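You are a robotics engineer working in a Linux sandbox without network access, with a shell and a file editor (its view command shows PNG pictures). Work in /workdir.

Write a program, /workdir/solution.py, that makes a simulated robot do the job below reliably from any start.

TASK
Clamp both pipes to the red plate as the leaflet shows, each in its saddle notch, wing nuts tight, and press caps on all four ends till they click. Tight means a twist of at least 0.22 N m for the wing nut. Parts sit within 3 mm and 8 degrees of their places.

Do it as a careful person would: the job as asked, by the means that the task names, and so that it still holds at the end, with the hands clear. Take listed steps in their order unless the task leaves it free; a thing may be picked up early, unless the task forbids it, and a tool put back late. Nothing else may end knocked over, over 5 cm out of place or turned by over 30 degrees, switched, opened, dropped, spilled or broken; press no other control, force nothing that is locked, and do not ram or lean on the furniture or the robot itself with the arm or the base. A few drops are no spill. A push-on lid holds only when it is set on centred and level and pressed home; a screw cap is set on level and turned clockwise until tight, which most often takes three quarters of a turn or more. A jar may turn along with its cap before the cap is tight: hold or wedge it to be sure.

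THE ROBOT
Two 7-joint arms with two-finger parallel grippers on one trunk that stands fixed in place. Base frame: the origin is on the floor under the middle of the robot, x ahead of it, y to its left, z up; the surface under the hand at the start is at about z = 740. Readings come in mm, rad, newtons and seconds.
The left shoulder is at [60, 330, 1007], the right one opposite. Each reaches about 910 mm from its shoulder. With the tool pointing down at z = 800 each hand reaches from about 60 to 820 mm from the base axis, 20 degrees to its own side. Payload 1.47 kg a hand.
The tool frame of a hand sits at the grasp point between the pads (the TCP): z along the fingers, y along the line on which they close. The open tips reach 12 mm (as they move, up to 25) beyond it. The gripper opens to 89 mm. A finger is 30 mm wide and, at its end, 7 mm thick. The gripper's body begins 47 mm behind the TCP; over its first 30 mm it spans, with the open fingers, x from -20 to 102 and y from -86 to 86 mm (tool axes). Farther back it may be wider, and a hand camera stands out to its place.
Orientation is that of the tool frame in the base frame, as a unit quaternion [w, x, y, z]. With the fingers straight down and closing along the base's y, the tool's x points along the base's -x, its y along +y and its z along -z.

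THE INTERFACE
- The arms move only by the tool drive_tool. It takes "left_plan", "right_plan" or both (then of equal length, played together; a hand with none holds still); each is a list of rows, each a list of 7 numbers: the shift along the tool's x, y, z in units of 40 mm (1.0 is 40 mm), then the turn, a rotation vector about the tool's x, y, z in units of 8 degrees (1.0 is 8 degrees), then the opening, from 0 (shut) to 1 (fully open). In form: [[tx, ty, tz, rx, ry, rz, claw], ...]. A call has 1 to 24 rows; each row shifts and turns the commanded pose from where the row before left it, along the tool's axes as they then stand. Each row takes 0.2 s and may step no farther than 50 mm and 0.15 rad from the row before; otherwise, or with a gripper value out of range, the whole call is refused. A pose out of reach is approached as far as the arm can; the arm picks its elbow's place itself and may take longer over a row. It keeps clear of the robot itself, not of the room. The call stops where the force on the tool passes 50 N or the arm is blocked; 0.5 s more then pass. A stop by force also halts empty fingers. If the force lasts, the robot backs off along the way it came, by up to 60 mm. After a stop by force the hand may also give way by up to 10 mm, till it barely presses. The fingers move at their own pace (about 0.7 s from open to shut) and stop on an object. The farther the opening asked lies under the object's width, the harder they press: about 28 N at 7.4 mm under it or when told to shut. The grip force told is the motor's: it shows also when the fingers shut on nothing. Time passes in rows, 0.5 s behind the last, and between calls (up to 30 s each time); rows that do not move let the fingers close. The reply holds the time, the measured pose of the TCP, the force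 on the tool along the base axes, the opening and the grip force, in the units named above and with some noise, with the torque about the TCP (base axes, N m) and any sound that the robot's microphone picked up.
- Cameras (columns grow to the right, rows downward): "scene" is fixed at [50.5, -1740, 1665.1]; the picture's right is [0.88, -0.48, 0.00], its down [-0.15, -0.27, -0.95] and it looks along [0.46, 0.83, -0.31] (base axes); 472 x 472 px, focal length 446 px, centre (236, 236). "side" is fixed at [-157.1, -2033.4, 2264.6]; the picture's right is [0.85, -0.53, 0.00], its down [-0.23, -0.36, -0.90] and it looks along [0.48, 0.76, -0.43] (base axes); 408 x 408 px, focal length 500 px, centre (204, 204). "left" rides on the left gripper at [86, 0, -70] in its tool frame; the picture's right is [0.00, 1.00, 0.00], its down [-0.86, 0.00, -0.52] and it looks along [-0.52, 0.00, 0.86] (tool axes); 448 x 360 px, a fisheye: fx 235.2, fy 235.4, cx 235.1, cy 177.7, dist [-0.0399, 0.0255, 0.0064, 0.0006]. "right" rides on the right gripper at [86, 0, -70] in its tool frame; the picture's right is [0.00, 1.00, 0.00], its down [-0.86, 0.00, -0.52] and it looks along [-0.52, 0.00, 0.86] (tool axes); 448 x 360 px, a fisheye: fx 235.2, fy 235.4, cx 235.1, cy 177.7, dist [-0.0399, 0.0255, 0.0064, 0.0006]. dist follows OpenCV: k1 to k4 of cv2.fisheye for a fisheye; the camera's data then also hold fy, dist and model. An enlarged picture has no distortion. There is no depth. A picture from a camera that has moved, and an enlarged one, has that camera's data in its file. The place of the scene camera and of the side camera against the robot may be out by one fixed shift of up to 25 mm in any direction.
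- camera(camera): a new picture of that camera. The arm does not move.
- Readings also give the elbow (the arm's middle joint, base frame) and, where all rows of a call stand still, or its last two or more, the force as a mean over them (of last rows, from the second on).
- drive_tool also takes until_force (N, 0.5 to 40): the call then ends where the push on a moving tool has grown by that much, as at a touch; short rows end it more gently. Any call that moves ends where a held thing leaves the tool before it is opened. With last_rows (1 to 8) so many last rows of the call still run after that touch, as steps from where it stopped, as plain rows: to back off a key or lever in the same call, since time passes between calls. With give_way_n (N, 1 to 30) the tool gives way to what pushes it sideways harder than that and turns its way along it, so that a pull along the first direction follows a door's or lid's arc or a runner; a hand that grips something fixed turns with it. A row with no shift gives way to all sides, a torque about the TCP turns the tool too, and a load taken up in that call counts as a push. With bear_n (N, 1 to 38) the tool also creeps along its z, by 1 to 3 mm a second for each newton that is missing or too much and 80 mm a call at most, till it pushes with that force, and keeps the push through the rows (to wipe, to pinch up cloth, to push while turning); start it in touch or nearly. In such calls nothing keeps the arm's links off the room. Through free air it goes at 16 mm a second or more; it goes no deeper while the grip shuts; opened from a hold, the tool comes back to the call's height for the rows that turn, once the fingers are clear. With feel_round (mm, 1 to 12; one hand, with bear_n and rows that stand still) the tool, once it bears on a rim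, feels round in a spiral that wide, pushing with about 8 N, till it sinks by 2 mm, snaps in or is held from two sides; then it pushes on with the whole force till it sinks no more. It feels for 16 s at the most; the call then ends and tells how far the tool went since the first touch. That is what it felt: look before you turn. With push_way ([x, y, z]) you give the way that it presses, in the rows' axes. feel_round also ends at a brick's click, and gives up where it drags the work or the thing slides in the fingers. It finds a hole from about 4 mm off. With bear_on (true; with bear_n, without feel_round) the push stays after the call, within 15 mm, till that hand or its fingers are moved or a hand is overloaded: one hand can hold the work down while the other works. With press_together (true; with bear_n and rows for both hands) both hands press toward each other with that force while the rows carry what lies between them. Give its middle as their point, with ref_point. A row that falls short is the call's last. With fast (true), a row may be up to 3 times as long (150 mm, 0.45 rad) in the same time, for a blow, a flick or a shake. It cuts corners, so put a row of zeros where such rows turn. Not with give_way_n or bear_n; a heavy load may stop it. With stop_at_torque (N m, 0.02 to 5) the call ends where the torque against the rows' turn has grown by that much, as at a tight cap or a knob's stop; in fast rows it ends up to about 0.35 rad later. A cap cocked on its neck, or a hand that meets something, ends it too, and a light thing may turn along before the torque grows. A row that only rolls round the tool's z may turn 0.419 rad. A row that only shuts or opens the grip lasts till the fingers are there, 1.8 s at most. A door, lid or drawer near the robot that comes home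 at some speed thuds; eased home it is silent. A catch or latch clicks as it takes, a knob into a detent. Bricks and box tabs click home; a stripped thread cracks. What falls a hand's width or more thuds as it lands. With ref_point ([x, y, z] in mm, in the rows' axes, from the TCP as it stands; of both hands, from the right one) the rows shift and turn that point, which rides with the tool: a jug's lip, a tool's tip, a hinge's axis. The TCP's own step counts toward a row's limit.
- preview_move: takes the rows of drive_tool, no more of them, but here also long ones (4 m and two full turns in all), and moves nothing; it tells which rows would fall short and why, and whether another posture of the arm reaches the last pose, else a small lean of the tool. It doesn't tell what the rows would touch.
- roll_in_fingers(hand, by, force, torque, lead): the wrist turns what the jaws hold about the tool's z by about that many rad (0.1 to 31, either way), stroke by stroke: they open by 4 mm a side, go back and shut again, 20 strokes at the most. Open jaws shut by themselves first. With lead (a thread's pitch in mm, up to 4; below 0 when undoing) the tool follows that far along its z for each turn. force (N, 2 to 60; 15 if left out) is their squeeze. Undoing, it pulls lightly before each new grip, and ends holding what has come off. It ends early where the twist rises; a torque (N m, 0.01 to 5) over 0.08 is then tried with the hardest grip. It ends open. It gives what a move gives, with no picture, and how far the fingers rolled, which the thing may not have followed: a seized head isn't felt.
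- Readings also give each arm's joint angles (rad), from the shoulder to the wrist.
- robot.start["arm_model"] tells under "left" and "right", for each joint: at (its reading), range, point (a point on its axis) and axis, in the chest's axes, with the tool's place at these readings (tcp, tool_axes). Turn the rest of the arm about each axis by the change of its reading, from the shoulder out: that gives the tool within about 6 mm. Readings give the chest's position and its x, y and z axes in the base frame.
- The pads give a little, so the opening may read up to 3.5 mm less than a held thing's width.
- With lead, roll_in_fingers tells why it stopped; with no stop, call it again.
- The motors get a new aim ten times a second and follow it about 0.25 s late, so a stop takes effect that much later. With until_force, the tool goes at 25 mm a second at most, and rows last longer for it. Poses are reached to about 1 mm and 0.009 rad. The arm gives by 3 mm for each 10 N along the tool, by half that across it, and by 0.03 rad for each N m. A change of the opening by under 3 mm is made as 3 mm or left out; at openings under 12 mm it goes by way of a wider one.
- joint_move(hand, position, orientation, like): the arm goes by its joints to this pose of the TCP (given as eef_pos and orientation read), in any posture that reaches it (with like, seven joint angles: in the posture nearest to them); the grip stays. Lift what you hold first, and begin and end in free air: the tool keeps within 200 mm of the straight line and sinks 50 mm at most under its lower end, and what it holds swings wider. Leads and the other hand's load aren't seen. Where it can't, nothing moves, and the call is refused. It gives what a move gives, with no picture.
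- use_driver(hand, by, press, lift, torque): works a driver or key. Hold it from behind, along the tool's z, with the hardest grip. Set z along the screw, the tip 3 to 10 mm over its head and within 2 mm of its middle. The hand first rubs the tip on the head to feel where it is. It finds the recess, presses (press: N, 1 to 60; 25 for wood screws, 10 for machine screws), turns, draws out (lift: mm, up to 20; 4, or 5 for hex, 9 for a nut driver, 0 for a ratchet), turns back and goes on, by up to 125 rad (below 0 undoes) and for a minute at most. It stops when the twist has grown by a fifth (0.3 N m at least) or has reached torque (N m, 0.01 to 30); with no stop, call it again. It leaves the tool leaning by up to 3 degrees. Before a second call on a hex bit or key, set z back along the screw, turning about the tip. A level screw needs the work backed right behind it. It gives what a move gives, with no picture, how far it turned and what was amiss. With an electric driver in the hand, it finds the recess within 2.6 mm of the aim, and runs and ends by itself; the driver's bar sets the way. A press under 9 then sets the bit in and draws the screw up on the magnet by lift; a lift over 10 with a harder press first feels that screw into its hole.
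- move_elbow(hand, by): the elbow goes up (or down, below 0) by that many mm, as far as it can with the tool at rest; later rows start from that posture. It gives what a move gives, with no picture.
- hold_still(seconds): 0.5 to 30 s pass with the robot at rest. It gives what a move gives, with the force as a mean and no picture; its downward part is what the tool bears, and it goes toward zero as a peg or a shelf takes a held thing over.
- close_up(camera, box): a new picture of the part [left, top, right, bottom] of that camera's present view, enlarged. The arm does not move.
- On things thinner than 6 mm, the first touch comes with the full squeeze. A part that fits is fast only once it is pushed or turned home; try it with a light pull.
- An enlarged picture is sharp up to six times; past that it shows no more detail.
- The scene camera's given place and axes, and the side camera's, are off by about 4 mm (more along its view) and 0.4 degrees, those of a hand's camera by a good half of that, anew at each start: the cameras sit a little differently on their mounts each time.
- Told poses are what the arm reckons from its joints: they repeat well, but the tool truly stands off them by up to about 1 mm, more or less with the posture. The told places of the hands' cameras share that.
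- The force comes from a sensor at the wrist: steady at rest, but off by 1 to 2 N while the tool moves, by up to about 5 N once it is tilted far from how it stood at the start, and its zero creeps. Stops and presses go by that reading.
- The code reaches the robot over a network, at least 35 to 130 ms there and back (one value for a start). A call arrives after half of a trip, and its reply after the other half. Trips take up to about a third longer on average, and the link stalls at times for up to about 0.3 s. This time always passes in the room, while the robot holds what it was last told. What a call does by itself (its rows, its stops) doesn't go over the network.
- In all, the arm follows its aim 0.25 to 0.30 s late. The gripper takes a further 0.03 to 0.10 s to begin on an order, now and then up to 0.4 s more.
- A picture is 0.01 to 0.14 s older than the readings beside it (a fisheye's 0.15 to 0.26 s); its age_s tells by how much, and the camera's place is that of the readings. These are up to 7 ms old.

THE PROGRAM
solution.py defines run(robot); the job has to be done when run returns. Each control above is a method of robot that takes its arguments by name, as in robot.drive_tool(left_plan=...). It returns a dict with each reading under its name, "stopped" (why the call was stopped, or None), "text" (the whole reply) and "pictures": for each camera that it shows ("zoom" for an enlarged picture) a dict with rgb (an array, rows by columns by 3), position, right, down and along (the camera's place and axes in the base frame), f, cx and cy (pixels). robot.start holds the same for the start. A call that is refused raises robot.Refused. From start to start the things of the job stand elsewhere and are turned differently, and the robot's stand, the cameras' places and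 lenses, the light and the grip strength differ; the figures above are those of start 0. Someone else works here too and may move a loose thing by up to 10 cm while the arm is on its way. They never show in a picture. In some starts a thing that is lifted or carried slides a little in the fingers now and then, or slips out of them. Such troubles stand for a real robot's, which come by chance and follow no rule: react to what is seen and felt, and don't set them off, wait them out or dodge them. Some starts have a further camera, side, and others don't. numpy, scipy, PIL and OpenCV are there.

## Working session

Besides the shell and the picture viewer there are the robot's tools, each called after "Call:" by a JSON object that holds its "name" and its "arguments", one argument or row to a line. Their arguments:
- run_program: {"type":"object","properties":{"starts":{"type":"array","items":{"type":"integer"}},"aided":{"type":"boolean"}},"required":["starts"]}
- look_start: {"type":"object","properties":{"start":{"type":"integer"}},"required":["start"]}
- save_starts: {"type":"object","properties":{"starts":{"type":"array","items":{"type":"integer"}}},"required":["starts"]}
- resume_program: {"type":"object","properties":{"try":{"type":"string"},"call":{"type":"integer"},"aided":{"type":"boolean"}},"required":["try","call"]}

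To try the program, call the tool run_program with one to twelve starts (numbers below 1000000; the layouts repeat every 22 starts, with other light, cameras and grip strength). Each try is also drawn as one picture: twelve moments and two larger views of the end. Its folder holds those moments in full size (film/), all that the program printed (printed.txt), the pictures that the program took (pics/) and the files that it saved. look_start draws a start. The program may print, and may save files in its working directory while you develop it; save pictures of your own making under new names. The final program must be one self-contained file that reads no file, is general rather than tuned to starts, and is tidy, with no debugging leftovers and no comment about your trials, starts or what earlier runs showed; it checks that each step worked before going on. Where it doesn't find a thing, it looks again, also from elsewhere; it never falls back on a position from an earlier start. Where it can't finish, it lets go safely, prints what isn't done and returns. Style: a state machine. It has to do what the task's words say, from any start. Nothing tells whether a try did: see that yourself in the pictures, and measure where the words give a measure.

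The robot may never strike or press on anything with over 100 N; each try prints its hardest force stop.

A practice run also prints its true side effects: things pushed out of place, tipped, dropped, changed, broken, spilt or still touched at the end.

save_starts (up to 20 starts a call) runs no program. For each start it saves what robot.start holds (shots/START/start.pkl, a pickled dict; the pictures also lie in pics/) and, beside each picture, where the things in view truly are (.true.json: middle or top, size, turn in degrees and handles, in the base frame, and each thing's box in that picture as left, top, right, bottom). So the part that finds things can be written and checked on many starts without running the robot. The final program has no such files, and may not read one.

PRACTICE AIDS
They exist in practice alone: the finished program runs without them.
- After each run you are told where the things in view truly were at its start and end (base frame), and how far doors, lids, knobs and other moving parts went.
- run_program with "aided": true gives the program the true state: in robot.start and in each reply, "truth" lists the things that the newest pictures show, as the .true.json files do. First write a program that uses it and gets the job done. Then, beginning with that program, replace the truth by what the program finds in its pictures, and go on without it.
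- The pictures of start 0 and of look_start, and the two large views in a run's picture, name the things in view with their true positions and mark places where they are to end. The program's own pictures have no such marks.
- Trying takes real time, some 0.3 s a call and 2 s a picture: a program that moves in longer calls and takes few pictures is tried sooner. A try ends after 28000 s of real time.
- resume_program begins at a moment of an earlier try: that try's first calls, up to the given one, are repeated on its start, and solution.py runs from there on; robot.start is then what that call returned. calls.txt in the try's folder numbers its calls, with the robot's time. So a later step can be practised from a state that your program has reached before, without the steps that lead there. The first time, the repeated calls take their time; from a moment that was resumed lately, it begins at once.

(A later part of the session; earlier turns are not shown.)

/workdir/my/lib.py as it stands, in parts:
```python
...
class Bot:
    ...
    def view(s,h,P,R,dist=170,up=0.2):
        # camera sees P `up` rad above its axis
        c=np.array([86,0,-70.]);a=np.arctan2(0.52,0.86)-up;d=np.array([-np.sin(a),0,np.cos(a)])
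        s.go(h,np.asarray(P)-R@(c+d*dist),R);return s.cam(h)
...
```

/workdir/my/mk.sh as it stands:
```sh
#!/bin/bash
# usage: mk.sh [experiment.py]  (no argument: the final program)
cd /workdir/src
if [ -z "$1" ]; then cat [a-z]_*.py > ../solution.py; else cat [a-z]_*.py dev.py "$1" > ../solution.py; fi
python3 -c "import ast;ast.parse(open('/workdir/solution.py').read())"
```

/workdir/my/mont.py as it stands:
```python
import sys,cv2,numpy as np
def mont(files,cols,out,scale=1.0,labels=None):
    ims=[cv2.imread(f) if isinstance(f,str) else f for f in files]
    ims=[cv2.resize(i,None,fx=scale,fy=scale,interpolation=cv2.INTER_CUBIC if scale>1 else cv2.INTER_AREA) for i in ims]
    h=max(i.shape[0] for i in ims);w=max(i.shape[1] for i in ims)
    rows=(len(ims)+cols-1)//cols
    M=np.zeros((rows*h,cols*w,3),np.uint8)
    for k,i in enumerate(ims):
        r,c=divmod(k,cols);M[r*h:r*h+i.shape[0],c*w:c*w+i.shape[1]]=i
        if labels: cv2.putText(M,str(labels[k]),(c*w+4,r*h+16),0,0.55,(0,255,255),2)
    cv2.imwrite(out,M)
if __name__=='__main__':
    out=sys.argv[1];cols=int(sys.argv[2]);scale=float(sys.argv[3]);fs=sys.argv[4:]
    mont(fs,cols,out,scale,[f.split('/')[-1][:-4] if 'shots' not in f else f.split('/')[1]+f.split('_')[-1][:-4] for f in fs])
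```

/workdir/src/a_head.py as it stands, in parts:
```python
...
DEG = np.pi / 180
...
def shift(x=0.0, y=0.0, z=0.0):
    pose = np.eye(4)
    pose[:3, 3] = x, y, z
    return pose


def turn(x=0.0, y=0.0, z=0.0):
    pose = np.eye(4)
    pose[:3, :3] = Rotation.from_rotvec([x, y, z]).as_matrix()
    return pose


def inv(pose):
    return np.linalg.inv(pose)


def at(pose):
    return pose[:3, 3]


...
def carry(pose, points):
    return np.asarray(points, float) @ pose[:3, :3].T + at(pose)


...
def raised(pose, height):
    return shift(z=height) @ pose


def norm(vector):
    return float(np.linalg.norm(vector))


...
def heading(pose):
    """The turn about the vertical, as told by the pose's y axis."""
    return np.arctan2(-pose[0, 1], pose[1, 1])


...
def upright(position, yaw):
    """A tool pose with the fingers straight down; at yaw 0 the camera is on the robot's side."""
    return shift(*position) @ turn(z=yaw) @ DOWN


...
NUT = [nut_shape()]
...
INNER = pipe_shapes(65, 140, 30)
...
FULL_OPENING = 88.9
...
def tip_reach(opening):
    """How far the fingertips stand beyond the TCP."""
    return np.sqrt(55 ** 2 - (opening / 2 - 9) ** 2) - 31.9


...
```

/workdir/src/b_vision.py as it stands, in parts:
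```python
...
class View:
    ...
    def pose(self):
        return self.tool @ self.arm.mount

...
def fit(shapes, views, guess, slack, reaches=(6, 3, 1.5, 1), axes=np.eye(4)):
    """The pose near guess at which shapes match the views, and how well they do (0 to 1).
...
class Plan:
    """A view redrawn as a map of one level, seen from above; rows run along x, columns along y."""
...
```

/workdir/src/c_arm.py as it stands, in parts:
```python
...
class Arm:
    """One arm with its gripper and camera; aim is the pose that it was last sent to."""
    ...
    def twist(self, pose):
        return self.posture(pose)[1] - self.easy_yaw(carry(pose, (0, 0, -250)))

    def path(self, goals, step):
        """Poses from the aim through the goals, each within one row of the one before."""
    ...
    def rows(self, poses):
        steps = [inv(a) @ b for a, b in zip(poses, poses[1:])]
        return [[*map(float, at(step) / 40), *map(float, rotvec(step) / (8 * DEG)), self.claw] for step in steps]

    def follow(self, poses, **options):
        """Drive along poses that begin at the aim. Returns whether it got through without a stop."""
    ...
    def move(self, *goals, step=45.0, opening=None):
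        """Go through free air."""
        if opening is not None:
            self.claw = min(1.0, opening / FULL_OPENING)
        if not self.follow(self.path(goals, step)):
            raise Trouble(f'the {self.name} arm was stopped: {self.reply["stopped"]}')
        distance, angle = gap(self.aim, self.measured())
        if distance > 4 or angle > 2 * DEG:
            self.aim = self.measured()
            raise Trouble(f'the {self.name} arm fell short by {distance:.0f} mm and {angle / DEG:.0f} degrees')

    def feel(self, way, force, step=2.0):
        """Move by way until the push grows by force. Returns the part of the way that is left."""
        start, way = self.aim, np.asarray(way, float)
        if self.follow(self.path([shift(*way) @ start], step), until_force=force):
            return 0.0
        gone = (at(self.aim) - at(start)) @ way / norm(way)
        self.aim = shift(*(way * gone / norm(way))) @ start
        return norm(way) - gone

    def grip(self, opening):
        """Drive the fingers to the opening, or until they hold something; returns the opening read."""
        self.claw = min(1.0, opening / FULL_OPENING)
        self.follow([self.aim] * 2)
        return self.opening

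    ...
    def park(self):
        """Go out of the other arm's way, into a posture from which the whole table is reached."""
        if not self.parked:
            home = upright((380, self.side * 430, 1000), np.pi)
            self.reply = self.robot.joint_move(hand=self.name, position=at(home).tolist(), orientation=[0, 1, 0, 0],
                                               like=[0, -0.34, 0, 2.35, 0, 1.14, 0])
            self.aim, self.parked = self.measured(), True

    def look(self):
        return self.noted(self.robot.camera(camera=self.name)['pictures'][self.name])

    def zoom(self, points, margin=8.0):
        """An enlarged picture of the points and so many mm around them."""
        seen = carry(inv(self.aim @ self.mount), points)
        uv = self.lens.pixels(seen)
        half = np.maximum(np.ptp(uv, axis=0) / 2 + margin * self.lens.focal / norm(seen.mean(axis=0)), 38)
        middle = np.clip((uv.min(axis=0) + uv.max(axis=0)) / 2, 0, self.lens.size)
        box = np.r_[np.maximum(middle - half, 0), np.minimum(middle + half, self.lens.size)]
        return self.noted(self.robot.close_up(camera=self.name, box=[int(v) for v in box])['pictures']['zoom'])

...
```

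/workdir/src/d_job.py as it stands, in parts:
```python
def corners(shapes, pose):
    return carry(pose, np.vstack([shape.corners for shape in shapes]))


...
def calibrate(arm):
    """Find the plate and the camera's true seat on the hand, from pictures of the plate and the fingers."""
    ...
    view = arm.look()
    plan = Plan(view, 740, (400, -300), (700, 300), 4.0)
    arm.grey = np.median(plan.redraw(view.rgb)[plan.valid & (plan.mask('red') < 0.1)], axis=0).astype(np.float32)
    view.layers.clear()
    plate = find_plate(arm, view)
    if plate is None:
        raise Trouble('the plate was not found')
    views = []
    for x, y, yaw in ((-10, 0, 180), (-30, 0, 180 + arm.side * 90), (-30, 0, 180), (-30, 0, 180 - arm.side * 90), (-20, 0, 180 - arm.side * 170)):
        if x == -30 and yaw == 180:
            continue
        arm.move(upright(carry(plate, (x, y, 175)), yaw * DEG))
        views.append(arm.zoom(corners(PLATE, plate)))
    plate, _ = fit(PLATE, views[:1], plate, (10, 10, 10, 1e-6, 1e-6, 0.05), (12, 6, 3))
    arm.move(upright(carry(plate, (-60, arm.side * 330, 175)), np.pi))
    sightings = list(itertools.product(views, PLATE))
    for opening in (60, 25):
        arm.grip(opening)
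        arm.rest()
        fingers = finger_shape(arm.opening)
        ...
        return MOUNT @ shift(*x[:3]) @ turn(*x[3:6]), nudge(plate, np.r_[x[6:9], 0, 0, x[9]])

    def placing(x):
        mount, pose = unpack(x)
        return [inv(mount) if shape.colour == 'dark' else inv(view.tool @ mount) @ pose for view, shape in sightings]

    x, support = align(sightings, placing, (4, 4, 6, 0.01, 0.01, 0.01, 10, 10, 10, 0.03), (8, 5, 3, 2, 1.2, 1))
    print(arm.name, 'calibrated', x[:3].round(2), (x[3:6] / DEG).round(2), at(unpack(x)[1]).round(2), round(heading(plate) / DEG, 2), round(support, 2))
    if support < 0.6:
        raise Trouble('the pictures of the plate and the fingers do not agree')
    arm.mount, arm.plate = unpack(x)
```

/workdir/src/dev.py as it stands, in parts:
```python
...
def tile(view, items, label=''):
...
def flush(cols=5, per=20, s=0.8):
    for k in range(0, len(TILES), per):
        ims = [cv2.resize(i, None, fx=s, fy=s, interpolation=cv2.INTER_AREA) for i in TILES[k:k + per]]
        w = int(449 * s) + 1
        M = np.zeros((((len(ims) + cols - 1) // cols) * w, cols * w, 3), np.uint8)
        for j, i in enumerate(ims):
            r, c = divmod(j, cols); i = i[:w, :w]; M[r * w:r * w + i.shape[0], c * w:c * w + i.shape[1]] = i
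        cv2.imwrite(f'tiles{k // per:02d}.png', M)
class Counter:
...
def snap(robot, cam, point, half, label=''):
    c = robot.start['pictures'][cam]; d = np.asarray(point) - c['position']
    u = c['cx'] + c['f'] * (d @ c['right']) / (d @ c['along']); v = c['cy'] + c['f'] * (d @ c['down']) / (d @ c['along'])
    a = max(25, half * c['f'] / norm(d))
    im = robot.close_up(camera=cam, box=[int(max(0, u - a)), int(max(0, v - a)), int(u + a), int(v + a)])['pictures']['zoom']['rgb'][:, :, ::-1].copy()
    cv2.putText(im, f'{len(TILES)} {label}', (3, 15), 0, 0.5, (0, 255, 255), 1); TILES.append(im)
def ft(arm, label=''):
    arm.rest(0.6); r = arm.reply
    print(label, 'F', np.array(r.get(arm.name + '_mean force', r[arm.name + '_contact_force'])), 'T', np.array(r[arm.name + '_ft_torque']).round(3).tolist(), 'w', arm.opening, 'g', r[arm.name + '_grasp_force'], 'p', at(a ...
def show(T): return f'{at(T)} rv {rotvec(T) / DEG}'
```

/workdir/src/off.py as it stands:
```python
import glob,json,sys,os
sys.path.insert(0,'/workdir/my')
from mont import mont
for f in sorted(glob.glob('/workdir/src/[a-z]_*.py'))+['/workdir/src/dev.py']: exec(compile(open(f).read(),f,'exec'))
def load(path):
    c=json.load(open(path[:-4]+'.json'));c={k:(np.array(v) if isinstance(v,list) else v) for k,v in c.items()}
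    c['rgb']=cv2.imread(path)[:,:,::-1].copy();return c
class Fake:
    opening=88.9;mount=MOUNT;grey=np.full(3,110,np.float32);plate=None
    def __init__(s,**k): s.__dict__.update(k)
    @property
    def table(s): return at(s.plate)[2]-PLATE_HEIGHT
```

View /workdir/my/a.png

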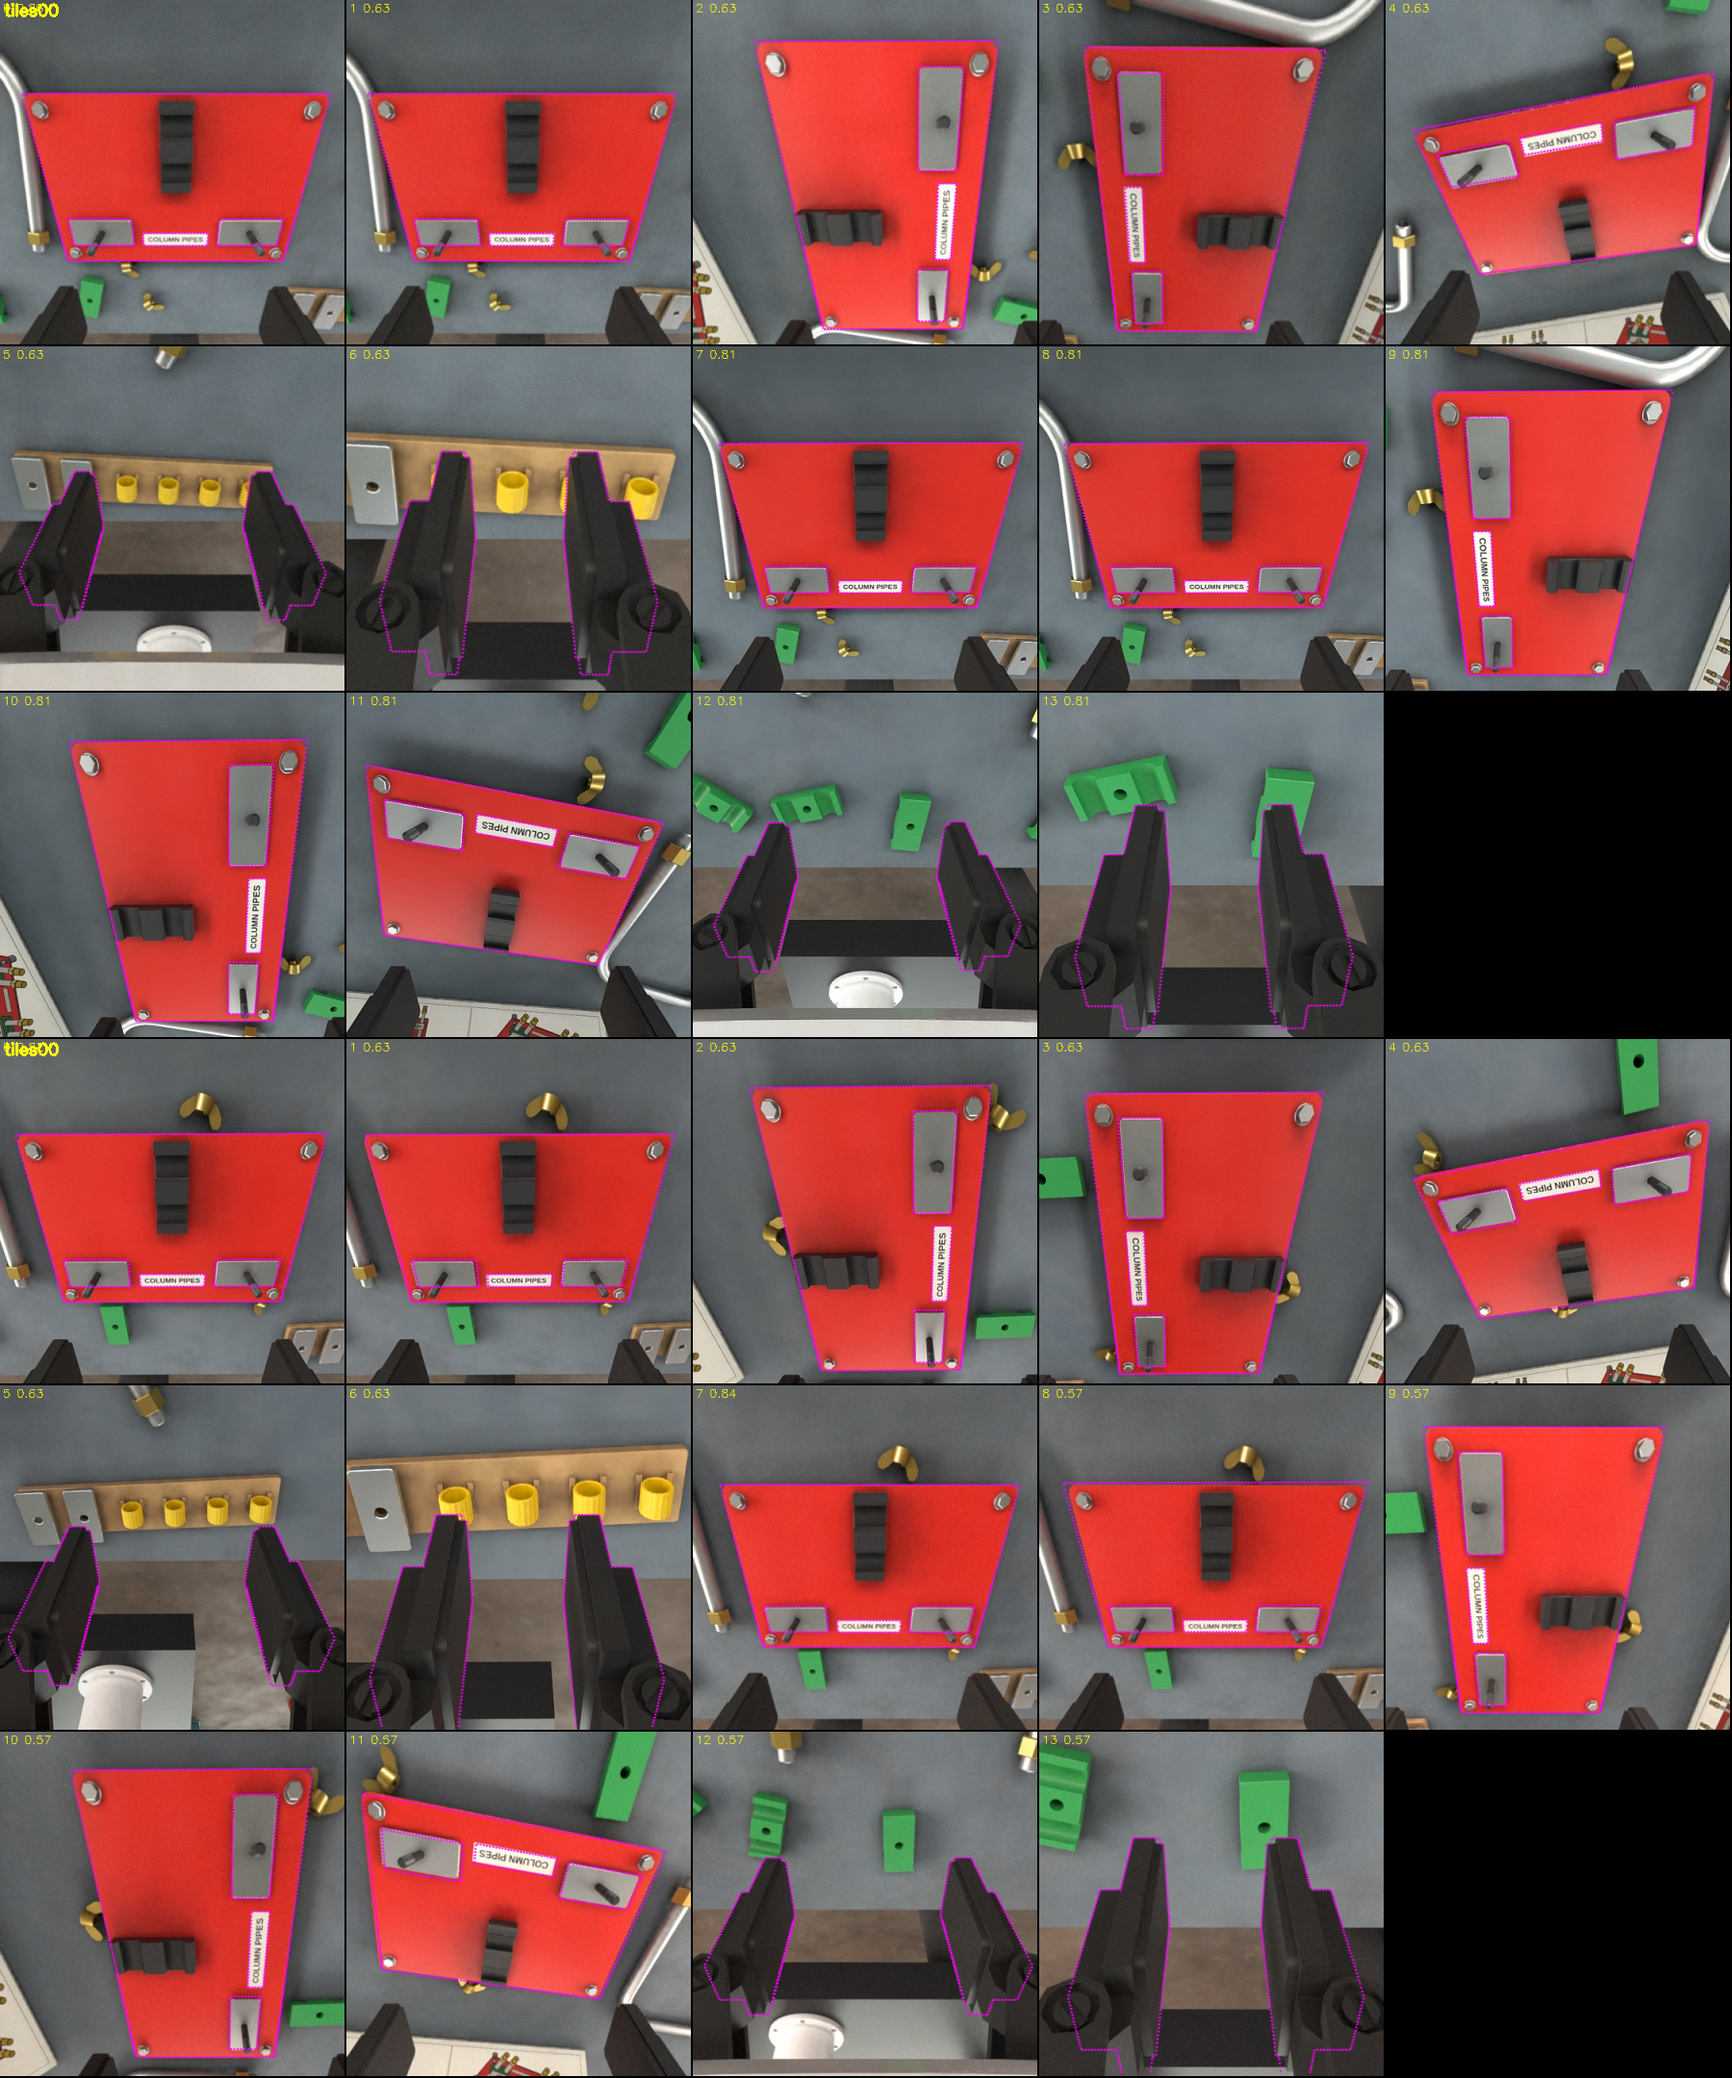

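```bash
cd /workdir/src; cat > t.py <<'E'
exec(open('off.py').read())
ims=[]
for s in (1,19):
    d=pickle.load(open(f'/workdir/runs/010_start{s}/cal.pkl','rb'))
    for h in d:
        ims+=[p['rgb'][:,:,::-1] for p in d[h]['views']]
mont(ims,4,'/workdir/my/a.png')
E
python3 t.py
```

```text
(no output)
```

View /workdir/my/a.png

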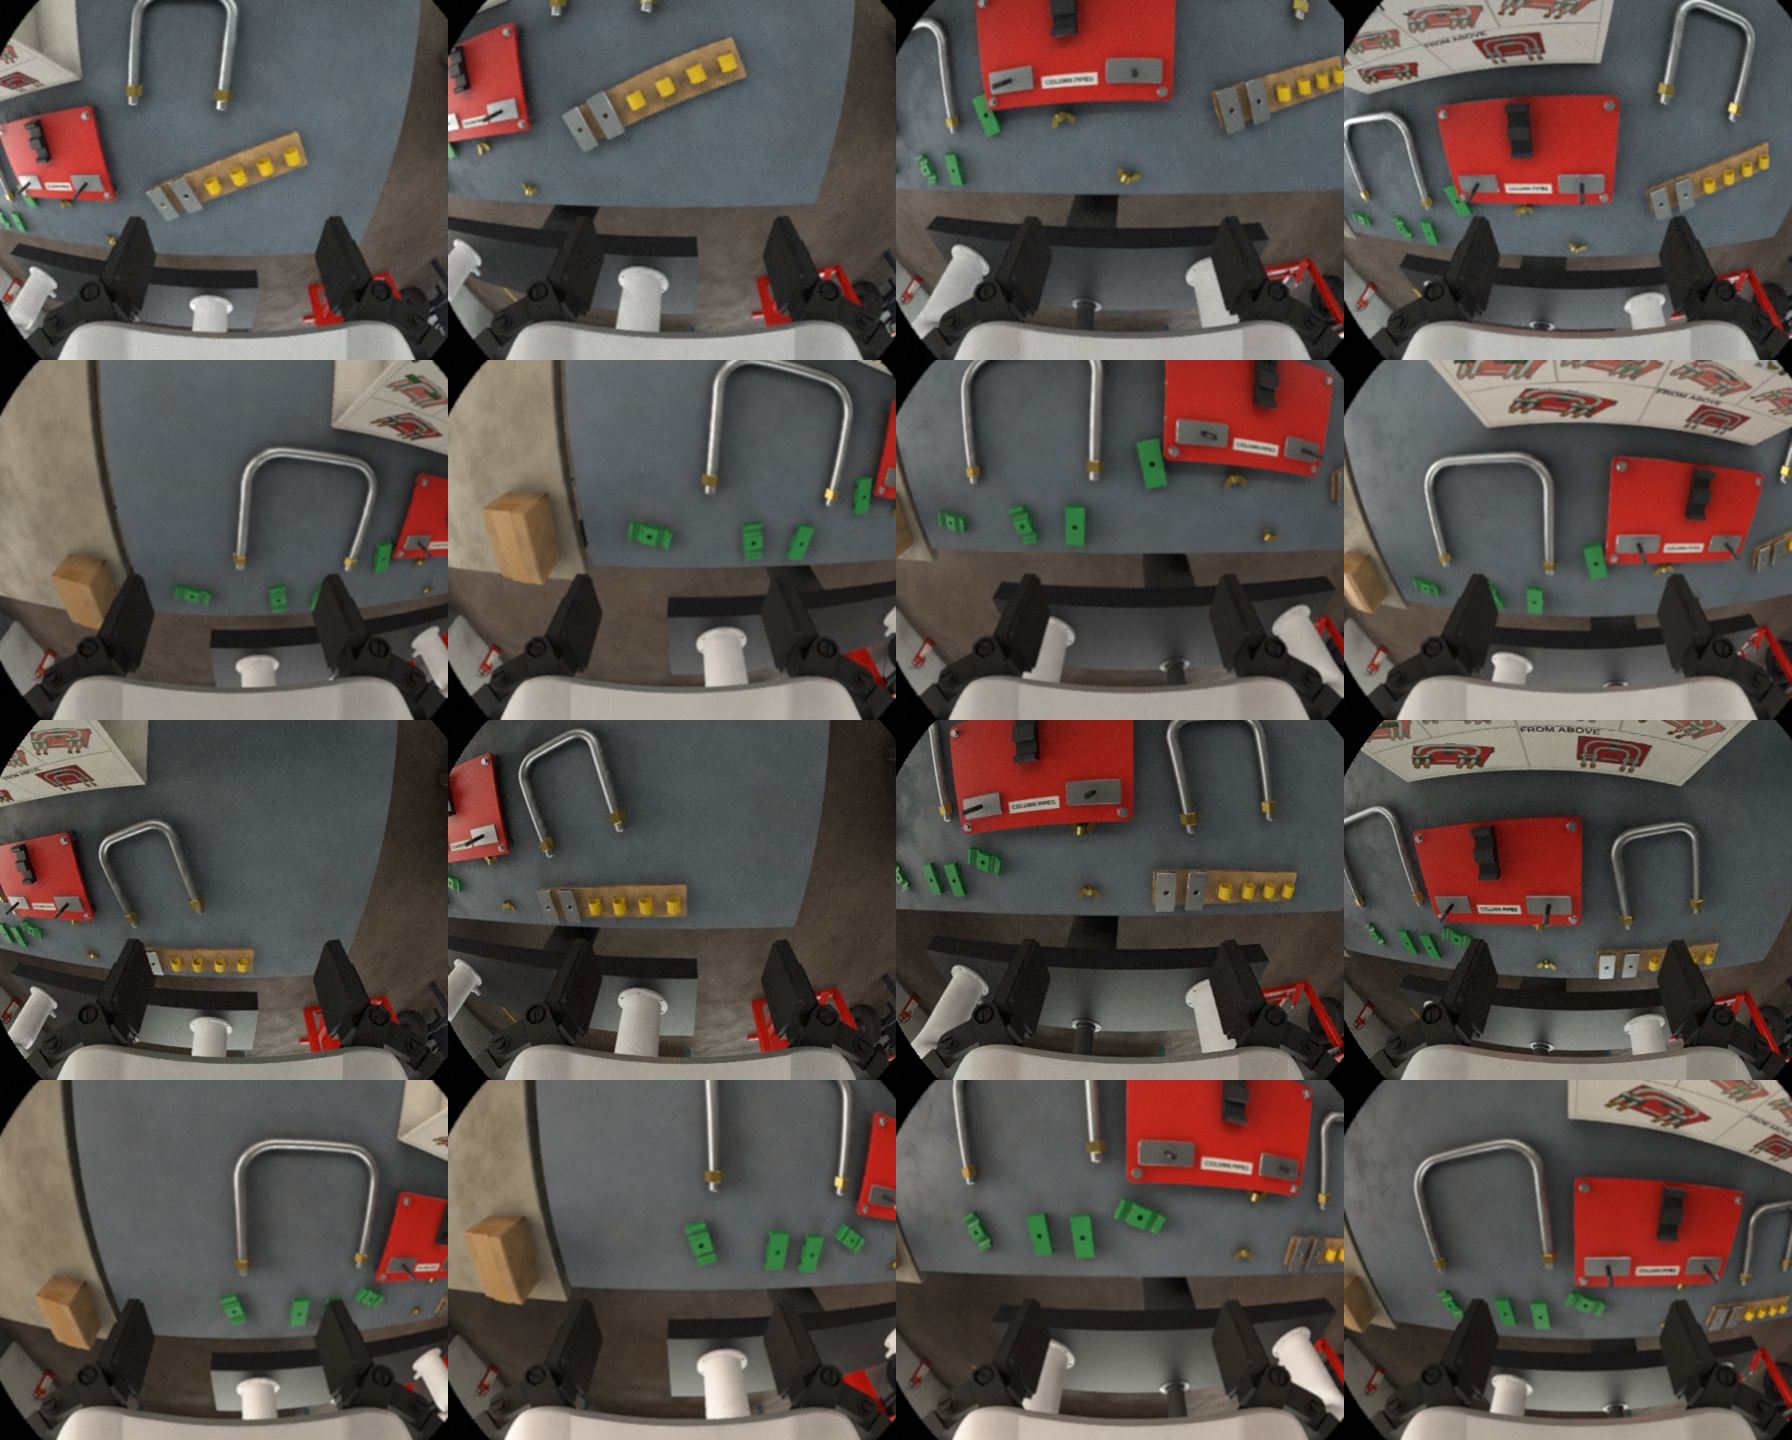

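```bash
cd /workdir/src; python3 - <<'E'
s=open('c_arm.py').read()
s=s.replace("""        if not self.follow(self.path(goals, step)):
            raise""","""        if not self.follow(self.path(goals, step) + [goals[-1]] * 2):
            raise""")
s=s.replace("half = np.maximum(np.ptp(uv, axis=0) / 2 + margin * self.lens.focal / norm(seen.mean(axis=0)), 38)","half = max(np.ptp(uv, axis=0).max() / 2 + margin * self.lens.focal[0] / norm(seen.mean(axis=0)), 38)")
s=s.replace("    def feel(self","""    def reaches(self, *goals):
        \"\"\"Whether the arm could go through the goals from where it stands.\"\"\"
        poses = self.path(goals, 45.0)
        poses = [poses[k] for k in np.unique(np.linspace(0, len(poses) - 1, 25).astype(int))]
        reply = self.robot.preview_move(**{f'{self.name}_plan': self.rows(poses)})
        return reply

    def feel(self""")
open('c_arm.py','w').write(s)
s=open('b_vision.py').read()
s+='''

def recognise(view, colour, near, radius, shapes, rest, yaws):
    """Lay the shapes, resting in the pose rest turned by each yaw, over the colour around near.

    rest has its true height. Returns the best score (1 is a perfect match) and its pose.
    """
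    cell, level = 1.0, corners(shapes, rest)[:, 2].mean()
    half = int(np.abs(corners(shapes, rest) - (0, 0, level)).max() * 1.3 + 8)
    plan = Plan(view, level, near[:2] - radius - half, near[:2] + radius + half, cell)
    mask, eye = plan.mask(colour).astype(np.float32), at(view.pose) - (*near[:2], 0)
    best = (-1.0, None)
    for yaw in yaws:
        inside = np.zeros((2 * half + 1,) * 2, np.uint8)
        for solid in (solid for shape in shapes for solid in shape.solids):
            sight = carry(turn(z=yaw) @ rest, solid) - eye
            flat = (eye + sight * (level - eye[2]) / sight[:, 2:])[:, 1::-1] / cell + half
            cv2.fillConvexPoly(inside, cv2.convexHull(np.round(flat * 16).astype(np.int32)), 1, shift=4)
        around = cv2.dilate(inside, np.ones((7, 7), np.uint8)) - inside
        score = cv2.matchTemplate(mask, (inside / inside.sum() - around / around.sum()).astype(np.float32), cv2.TM_CCORR)
        row, column = np.unravel_index(score.argmax(), score.shape)
        if score.max() > best[0]:
            best = (float(score.max()), shift(*plan.points[row + half, column + half, :2]) @ turn(z=yaw) @ rest)
    return best
'''
open('b_vision.py','w').write(s)
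s=open('d_job.py').read()
s=s.replace("""((-10, 0, 180), (-30, 0, 180 + arm.side * 90), (-30, 0, 180), (-30, 0, 180 - arm.side * 90), (-20, 0, 180 - arm.side * 170)):
        if x == -30 and yaw == 180:
            continue
""","""((-20, 0, 180 + arm.side * 90), (-10, 0, 180), (-30, 0, 180 - arm.side * 90), (-20, 0, 180 - arm.side * 170)):
""")
s=s.replace("if support < 0.6:","if support < 0.45:")
open('d_job.py','w').write(s)
E
cat >> dev.py <<'E'
def loadcal(robot, path):
    d = pickle.load(open(path, 'rb')); arms = []
    for h in ('left', 'right'):
        a = Arm(robot, h); a.mount, a.plate, a.grey = d[h]['mount'], d[h]['plate'], d[h]['grey']; a.claw = min(1, a.opening / FULL_OPENING); arms.append(a)
    return arms
def savecal(arms, path='cal.pkl'):
    pickle.dump({a.name: dict(mount=a.mount, plate=a.plate, grey=a.grey) for a in arms}, open(path, 'wb'))
def overhead(arm, p, yaw, h=160, back=20):
    T = upright((p[0], p[1], arm.table + h - 70), yaw) @ shift(-86 - back, 0, 0); arm.move(T); return T
ON_TABLE = (8, 8, 1.0, 1e-6, 1e-6, 0.2)
def best_yaw(arm, T):
    return min((T, T @ turn(z=np.pi)), key=lambda t: abs(arm.twist(t)))
E
cat > x2.py <<'E'
def run(robot):
    robot = Counter(robot)
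    try:
        L, R = Arm(robot, 'left'), Arm(robot, 'right')
        R.park(); L.park()
        calibrate(L); L.park(); calibrate(R); savecal([L, R]); print('calls', robot.n)
        arm = R
        # --- nut
        near = np.array([430, 40.])
        arm.grip(88.9); overhead(arm, near, np.pi, 190)
        v = arm.look()
        rest = shift(z=arm.table + 8.0) @ turn(y=np.pi / 2 + 4 * DEG) @ shift(z=-10)
        sc, T = recognise(v, 'yellow', near, 25, NUT, rest @ shift(z=0), np.arange(0, 360, 10) * DEG); print('nut', sc, show(T))
        v1 = arm.zoom(corners(NUT, T)); T, s = fit(NUT, [v1], T, ON_TABLE); print(s, show(T))
        def grip_of(T):
            a = T[:3, 2]; c = carry(T, (0, 0, 15.1))
            return upright((c[0], c[1], arm.table + 1.5 + tip_reach(38)), np.arctan2(a[1], a[0]) + np.pi) @ shift(5, 0, 0)
        G = grip_of(T); print('twist', arm.twist(G) / DEG)
        arm.move(raised(G, 90) @ shift(-86, 0, 0), opening=52); v2 = arm.zoom(corners(NUT, T))
        arm.move(raised(G, 40)); v3 = arm.zoom(corners(NUT, T))
        T, s = fit(NUT, [v2, v3], T, (3, 3, 3, .1, .1, .1), (3, 1.5, 1, 1)); print(s, show(T), 'z', at(T)[2] - arm.table, 'axis', T[:3, 2], 'wing', T[:3, 1])
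        G = grip_of(T); arm.move(raised(G, 25)); print('left', arm.feel((0, 0, -25), 6, 4))
        print('w', arm.grip(28)); ft(arm, 'gripped'); held = inv(arm.aim) @ T
        arm.move(raised(G, 110)); ft(arm, 'lifted')
        v = arm.zoom(corners(NUT, arm.aim @ held)); T, s = fit(NUT, [v], v.tool @ held, (3, 1, 3, .03, .2, .03), (3, 1.5, 1, 1), v.tool)
        print('held', show(held), '->', show(inv(v.tool) @ T), s); held = inv(v.tool) @ T
        spot = carry(arm.plate, (-57, -20, 0))
        for lean in (75,):
          for b in (60, 45, 30, 0):
            W = turn(z=b * DEG) @ turn(y=-lean * DEG) @ upright((0, 0, 0), np.pi)
            pts = corners(NUT, W @ held); W = shift(*(spot - np.r_[at(W @ held)[:2], pts[:, 2].min()])) @ W
            r = arm.reaches(raised(W, 90), W); print(lean, b, r['text'][:300])
        b = 30
        W = turn(z=b * DEG) @ turn(y=-lean * DEG) @ upright((0, 0, 0), np.pi)
        pts = corners(NUT, W @ held); W = shift(*(spot - np.r_[at(W @ held)[:2], pts[:, 2].min()])) @ W
        arm.move(raised(W, 90)); print(arm.reply['right_joint angles']); snap(robot, 'scene', spot + (-100, -60, 80), 300)
        arm.move(raised(W, 15)); v = arm.zoom(corners(NUT, arm.aim @ held)); T, s = fit(NUT, [v], v.tool @ held, (3, 1, 3, .03, .2, .03), (3, 1.5, 1, 1), v.tool); print(show(inv(v.tool) @ T), s)
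        print('left', arm.feel((0, 0, -18), 4, 1)); ft(arm, 'down'); snap(robot, 'scene', spot + (-60, -30, 40), 180); snap(robot, 'side', spot + (-100, -60, 80), 300)
        arm.grip(52); arm.rest(); tile(arm.zoom([spot], 30), [], 'released')
        arm.move(raised(W, 90)); tile(arm.zoom([spot], 30), [], 'up')
        overhead(arm, spot, np.pi, 200); tile(arm.zoom([spot], 30), [], 'top'); print('calls', robot.n)
        # --- pipe
        A, B = np.array([570.4, -329.2]), np.array([632, -213.6]); d = B - A
        P = shift(*(A + B) / 2, arm.table + 11.5) @ turn(z=np.arctan2(d[1], d[0]) - np.pi / 2)
        overhead(arm, carry(P, (70, 0, 0)), heading(P) + np.pi, 260); v = arm.zoom(corners(INNER, P))
        P, s = fit(INNER[:1], [v], P, ON_TABLE); print('pipe', s, show(P)); tile(v, [(sh, inv(v.pose) @ P) for sh in INNER])
        for name, G in (('leg', P @ shift(90, 65, 0)), ('bar', P @ shift(140, 0, 0) @ turn(z=np.pi / 2))):
            G = best_yaw(arm, upright((*at(G)[:2], arm.table + 2 + tip_reach(16)), heading(G)))
            arm.move(raised(G, 110), raised(G, 30), opening=36); ft(arm, 'free'); print(arm.feel((0, 0, -30), 6, 4)); print(arm.grip(0)); ft(arm, 'grip')
            for h in (5, 15, 40):
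                arm.move(raised(G, h), step=5); ft(arm, f'{name} {h}')
            snap(robot, 'scene', carry(P, (70, 0, 30)), 130); tile(arm.look(), [], name); arm.rest(5); ft(arm)
            print(arm.feel((0, 0, -40), 8, 3)); arm.grip(36); arm.move(raised(G, 110))
    finally:
        flush()
E
bash /workdir/my/mk.sh x2.py
```

```text
(no output)
```

Call:
{"name": "run_program", "arguments": {
  "starts": [0]
}}

```text
start 0: the program ran to its end; ended at 167 s after 109 calls; force stops 0; side effects: none; picture: runs/011_start0/film.png
truly, at the start (base frame, mm): 
truly, at the end (base frame, mm): 
left calibrated [ 0.22  0.55 -3.93] [-0.19 -0.22  0.09] [607.2    0.94 766.88] 0.24 0.85
right calibrated [ 0.02  2.53 -3.64] [-0.06  0.   -0.3 ] [606.41   1.57 766.72] 0.01 0.79
calls 37
nut 0.8644542694091797 [424.59  43.64 749.42] rv [ 40.75  87.39 -38.  ]
0.8818181818181818 [424.66  43.41 749.37] rv [ 40.47  87.49 -37.74]
twist -93.12408117112673
0.46701846965699206 [424.65  43.52 749.29] rv [ 39.87  85.01 -38.28] z 8.57020882548602 axis [ 0.64 -0.76 -0.03] wing [0.76 0.64 0.01]
left 0.0
w 27.6
gripped F [-0.92 -0.42  3.03] T [-0.04, -0.01, -0.01] w 27.6 g 0.1 p [438.1  28.2 765.7]
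lifted F [-0.12  0.07  0.02] T [0.0, 0.0, -0.01] w 27.6 g 0.1 p [438.   27.4 874.1]
held [-20.09   0.    15.11] rv [-125.37    0.41 -128.79] -> [-16.12   0.17  18.55] rv [-134.62   -0.13 -118.08] 0.12389380530973451
75 60 every row is in reach
75 45 every row is in reach
75 30 every row is in reach
75 0 every row is in reach
[-0.288, 0.344, 0.846, 2.424, -3.046, 0.831, 2.834]
[-18.35   3.09  20.09] rv [-127.71    2.41 -125.32] 0.18095238095238095
left 2.931801875616884
down F [0.05 0.17 0.61] T [-0.09, 0.06, -0.01] w 27.6 g 0.1 p [537.8 -25.7 788. ]
calls 71
pipe 0.7368421052631579 [ 599.33 -271.42  751.59] rv [  0.     0.   -28.37]
free F [0.02 0.1  0.01] T [-0.02, 0.02, -0.01] w 35.7 g 0.1 p [ 708.9 -258.3  795.2]
0.0
15.7
grip F [-0.41  0.4   3.36] T [-0.16, -0.2, -0.02] w 15.7 g 27.9 p [ 709.5 -258.2  766.2]
leg 5 F [-0.05  0.18 -2.72] T [0.12, -0.11, -0.01] w 15.7 g 27.8 p [ 709.1 -258.2  768.6]
leg 15 F [ 0.05  0.12 -2.67] T [0.13, -0.09, -0.01] w 15.7 g 27.9 p [ 709.  -258.2  779.4]
leg 40 F [-0.05  0.23 -2.65] T [0.12, -0.11, -0.01] w 15.7 g 27.6 p [ 709.2 -258.1  804.4]
 F [-0.05  0.17 -2.61] T [0.13, -0.1, -0.01] w 15.7 g 27.9 p [ 709.2 -258.   804.4]
0.0
free F [ 0.2   0.11 -0.01] T [-0.02, 0.02, -0.01] w 36.0 g 0.0 p [ 722.3 -338.9  795.4]
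0.0
16.1
grip F [-0.1  -0.17  3.56] T [0.14, -0.07, 0.04] w 16.1 g 27.6 p [ 722.3 -338.4  766.3]
bar 5 F [ 0.02  0.09 -2.56] T [-0.07, -0.11, -0.01] w 16.1 g 28.3 p [ 722.  -338.7  768.7]
bar 15 F [-0.03  0.08 -2.74] T [-0.09, -0.14, -0.01] w 16.1 g 28.1 p [ 722.1 -338.4  779.4]
bar 40 F [ 0.15 -0.02 -2.75] T [-0.08, -0.12, 0.0] w 16.1 g 28.6 p [ 722.9 -338.8  804.7]
 F [ 0.15 -0.01 -2.75] T [-0.06, -0.12, 0.0] w 16.1 g 27.9 p [ 722.9 -338.8  804.6]
0.0
```

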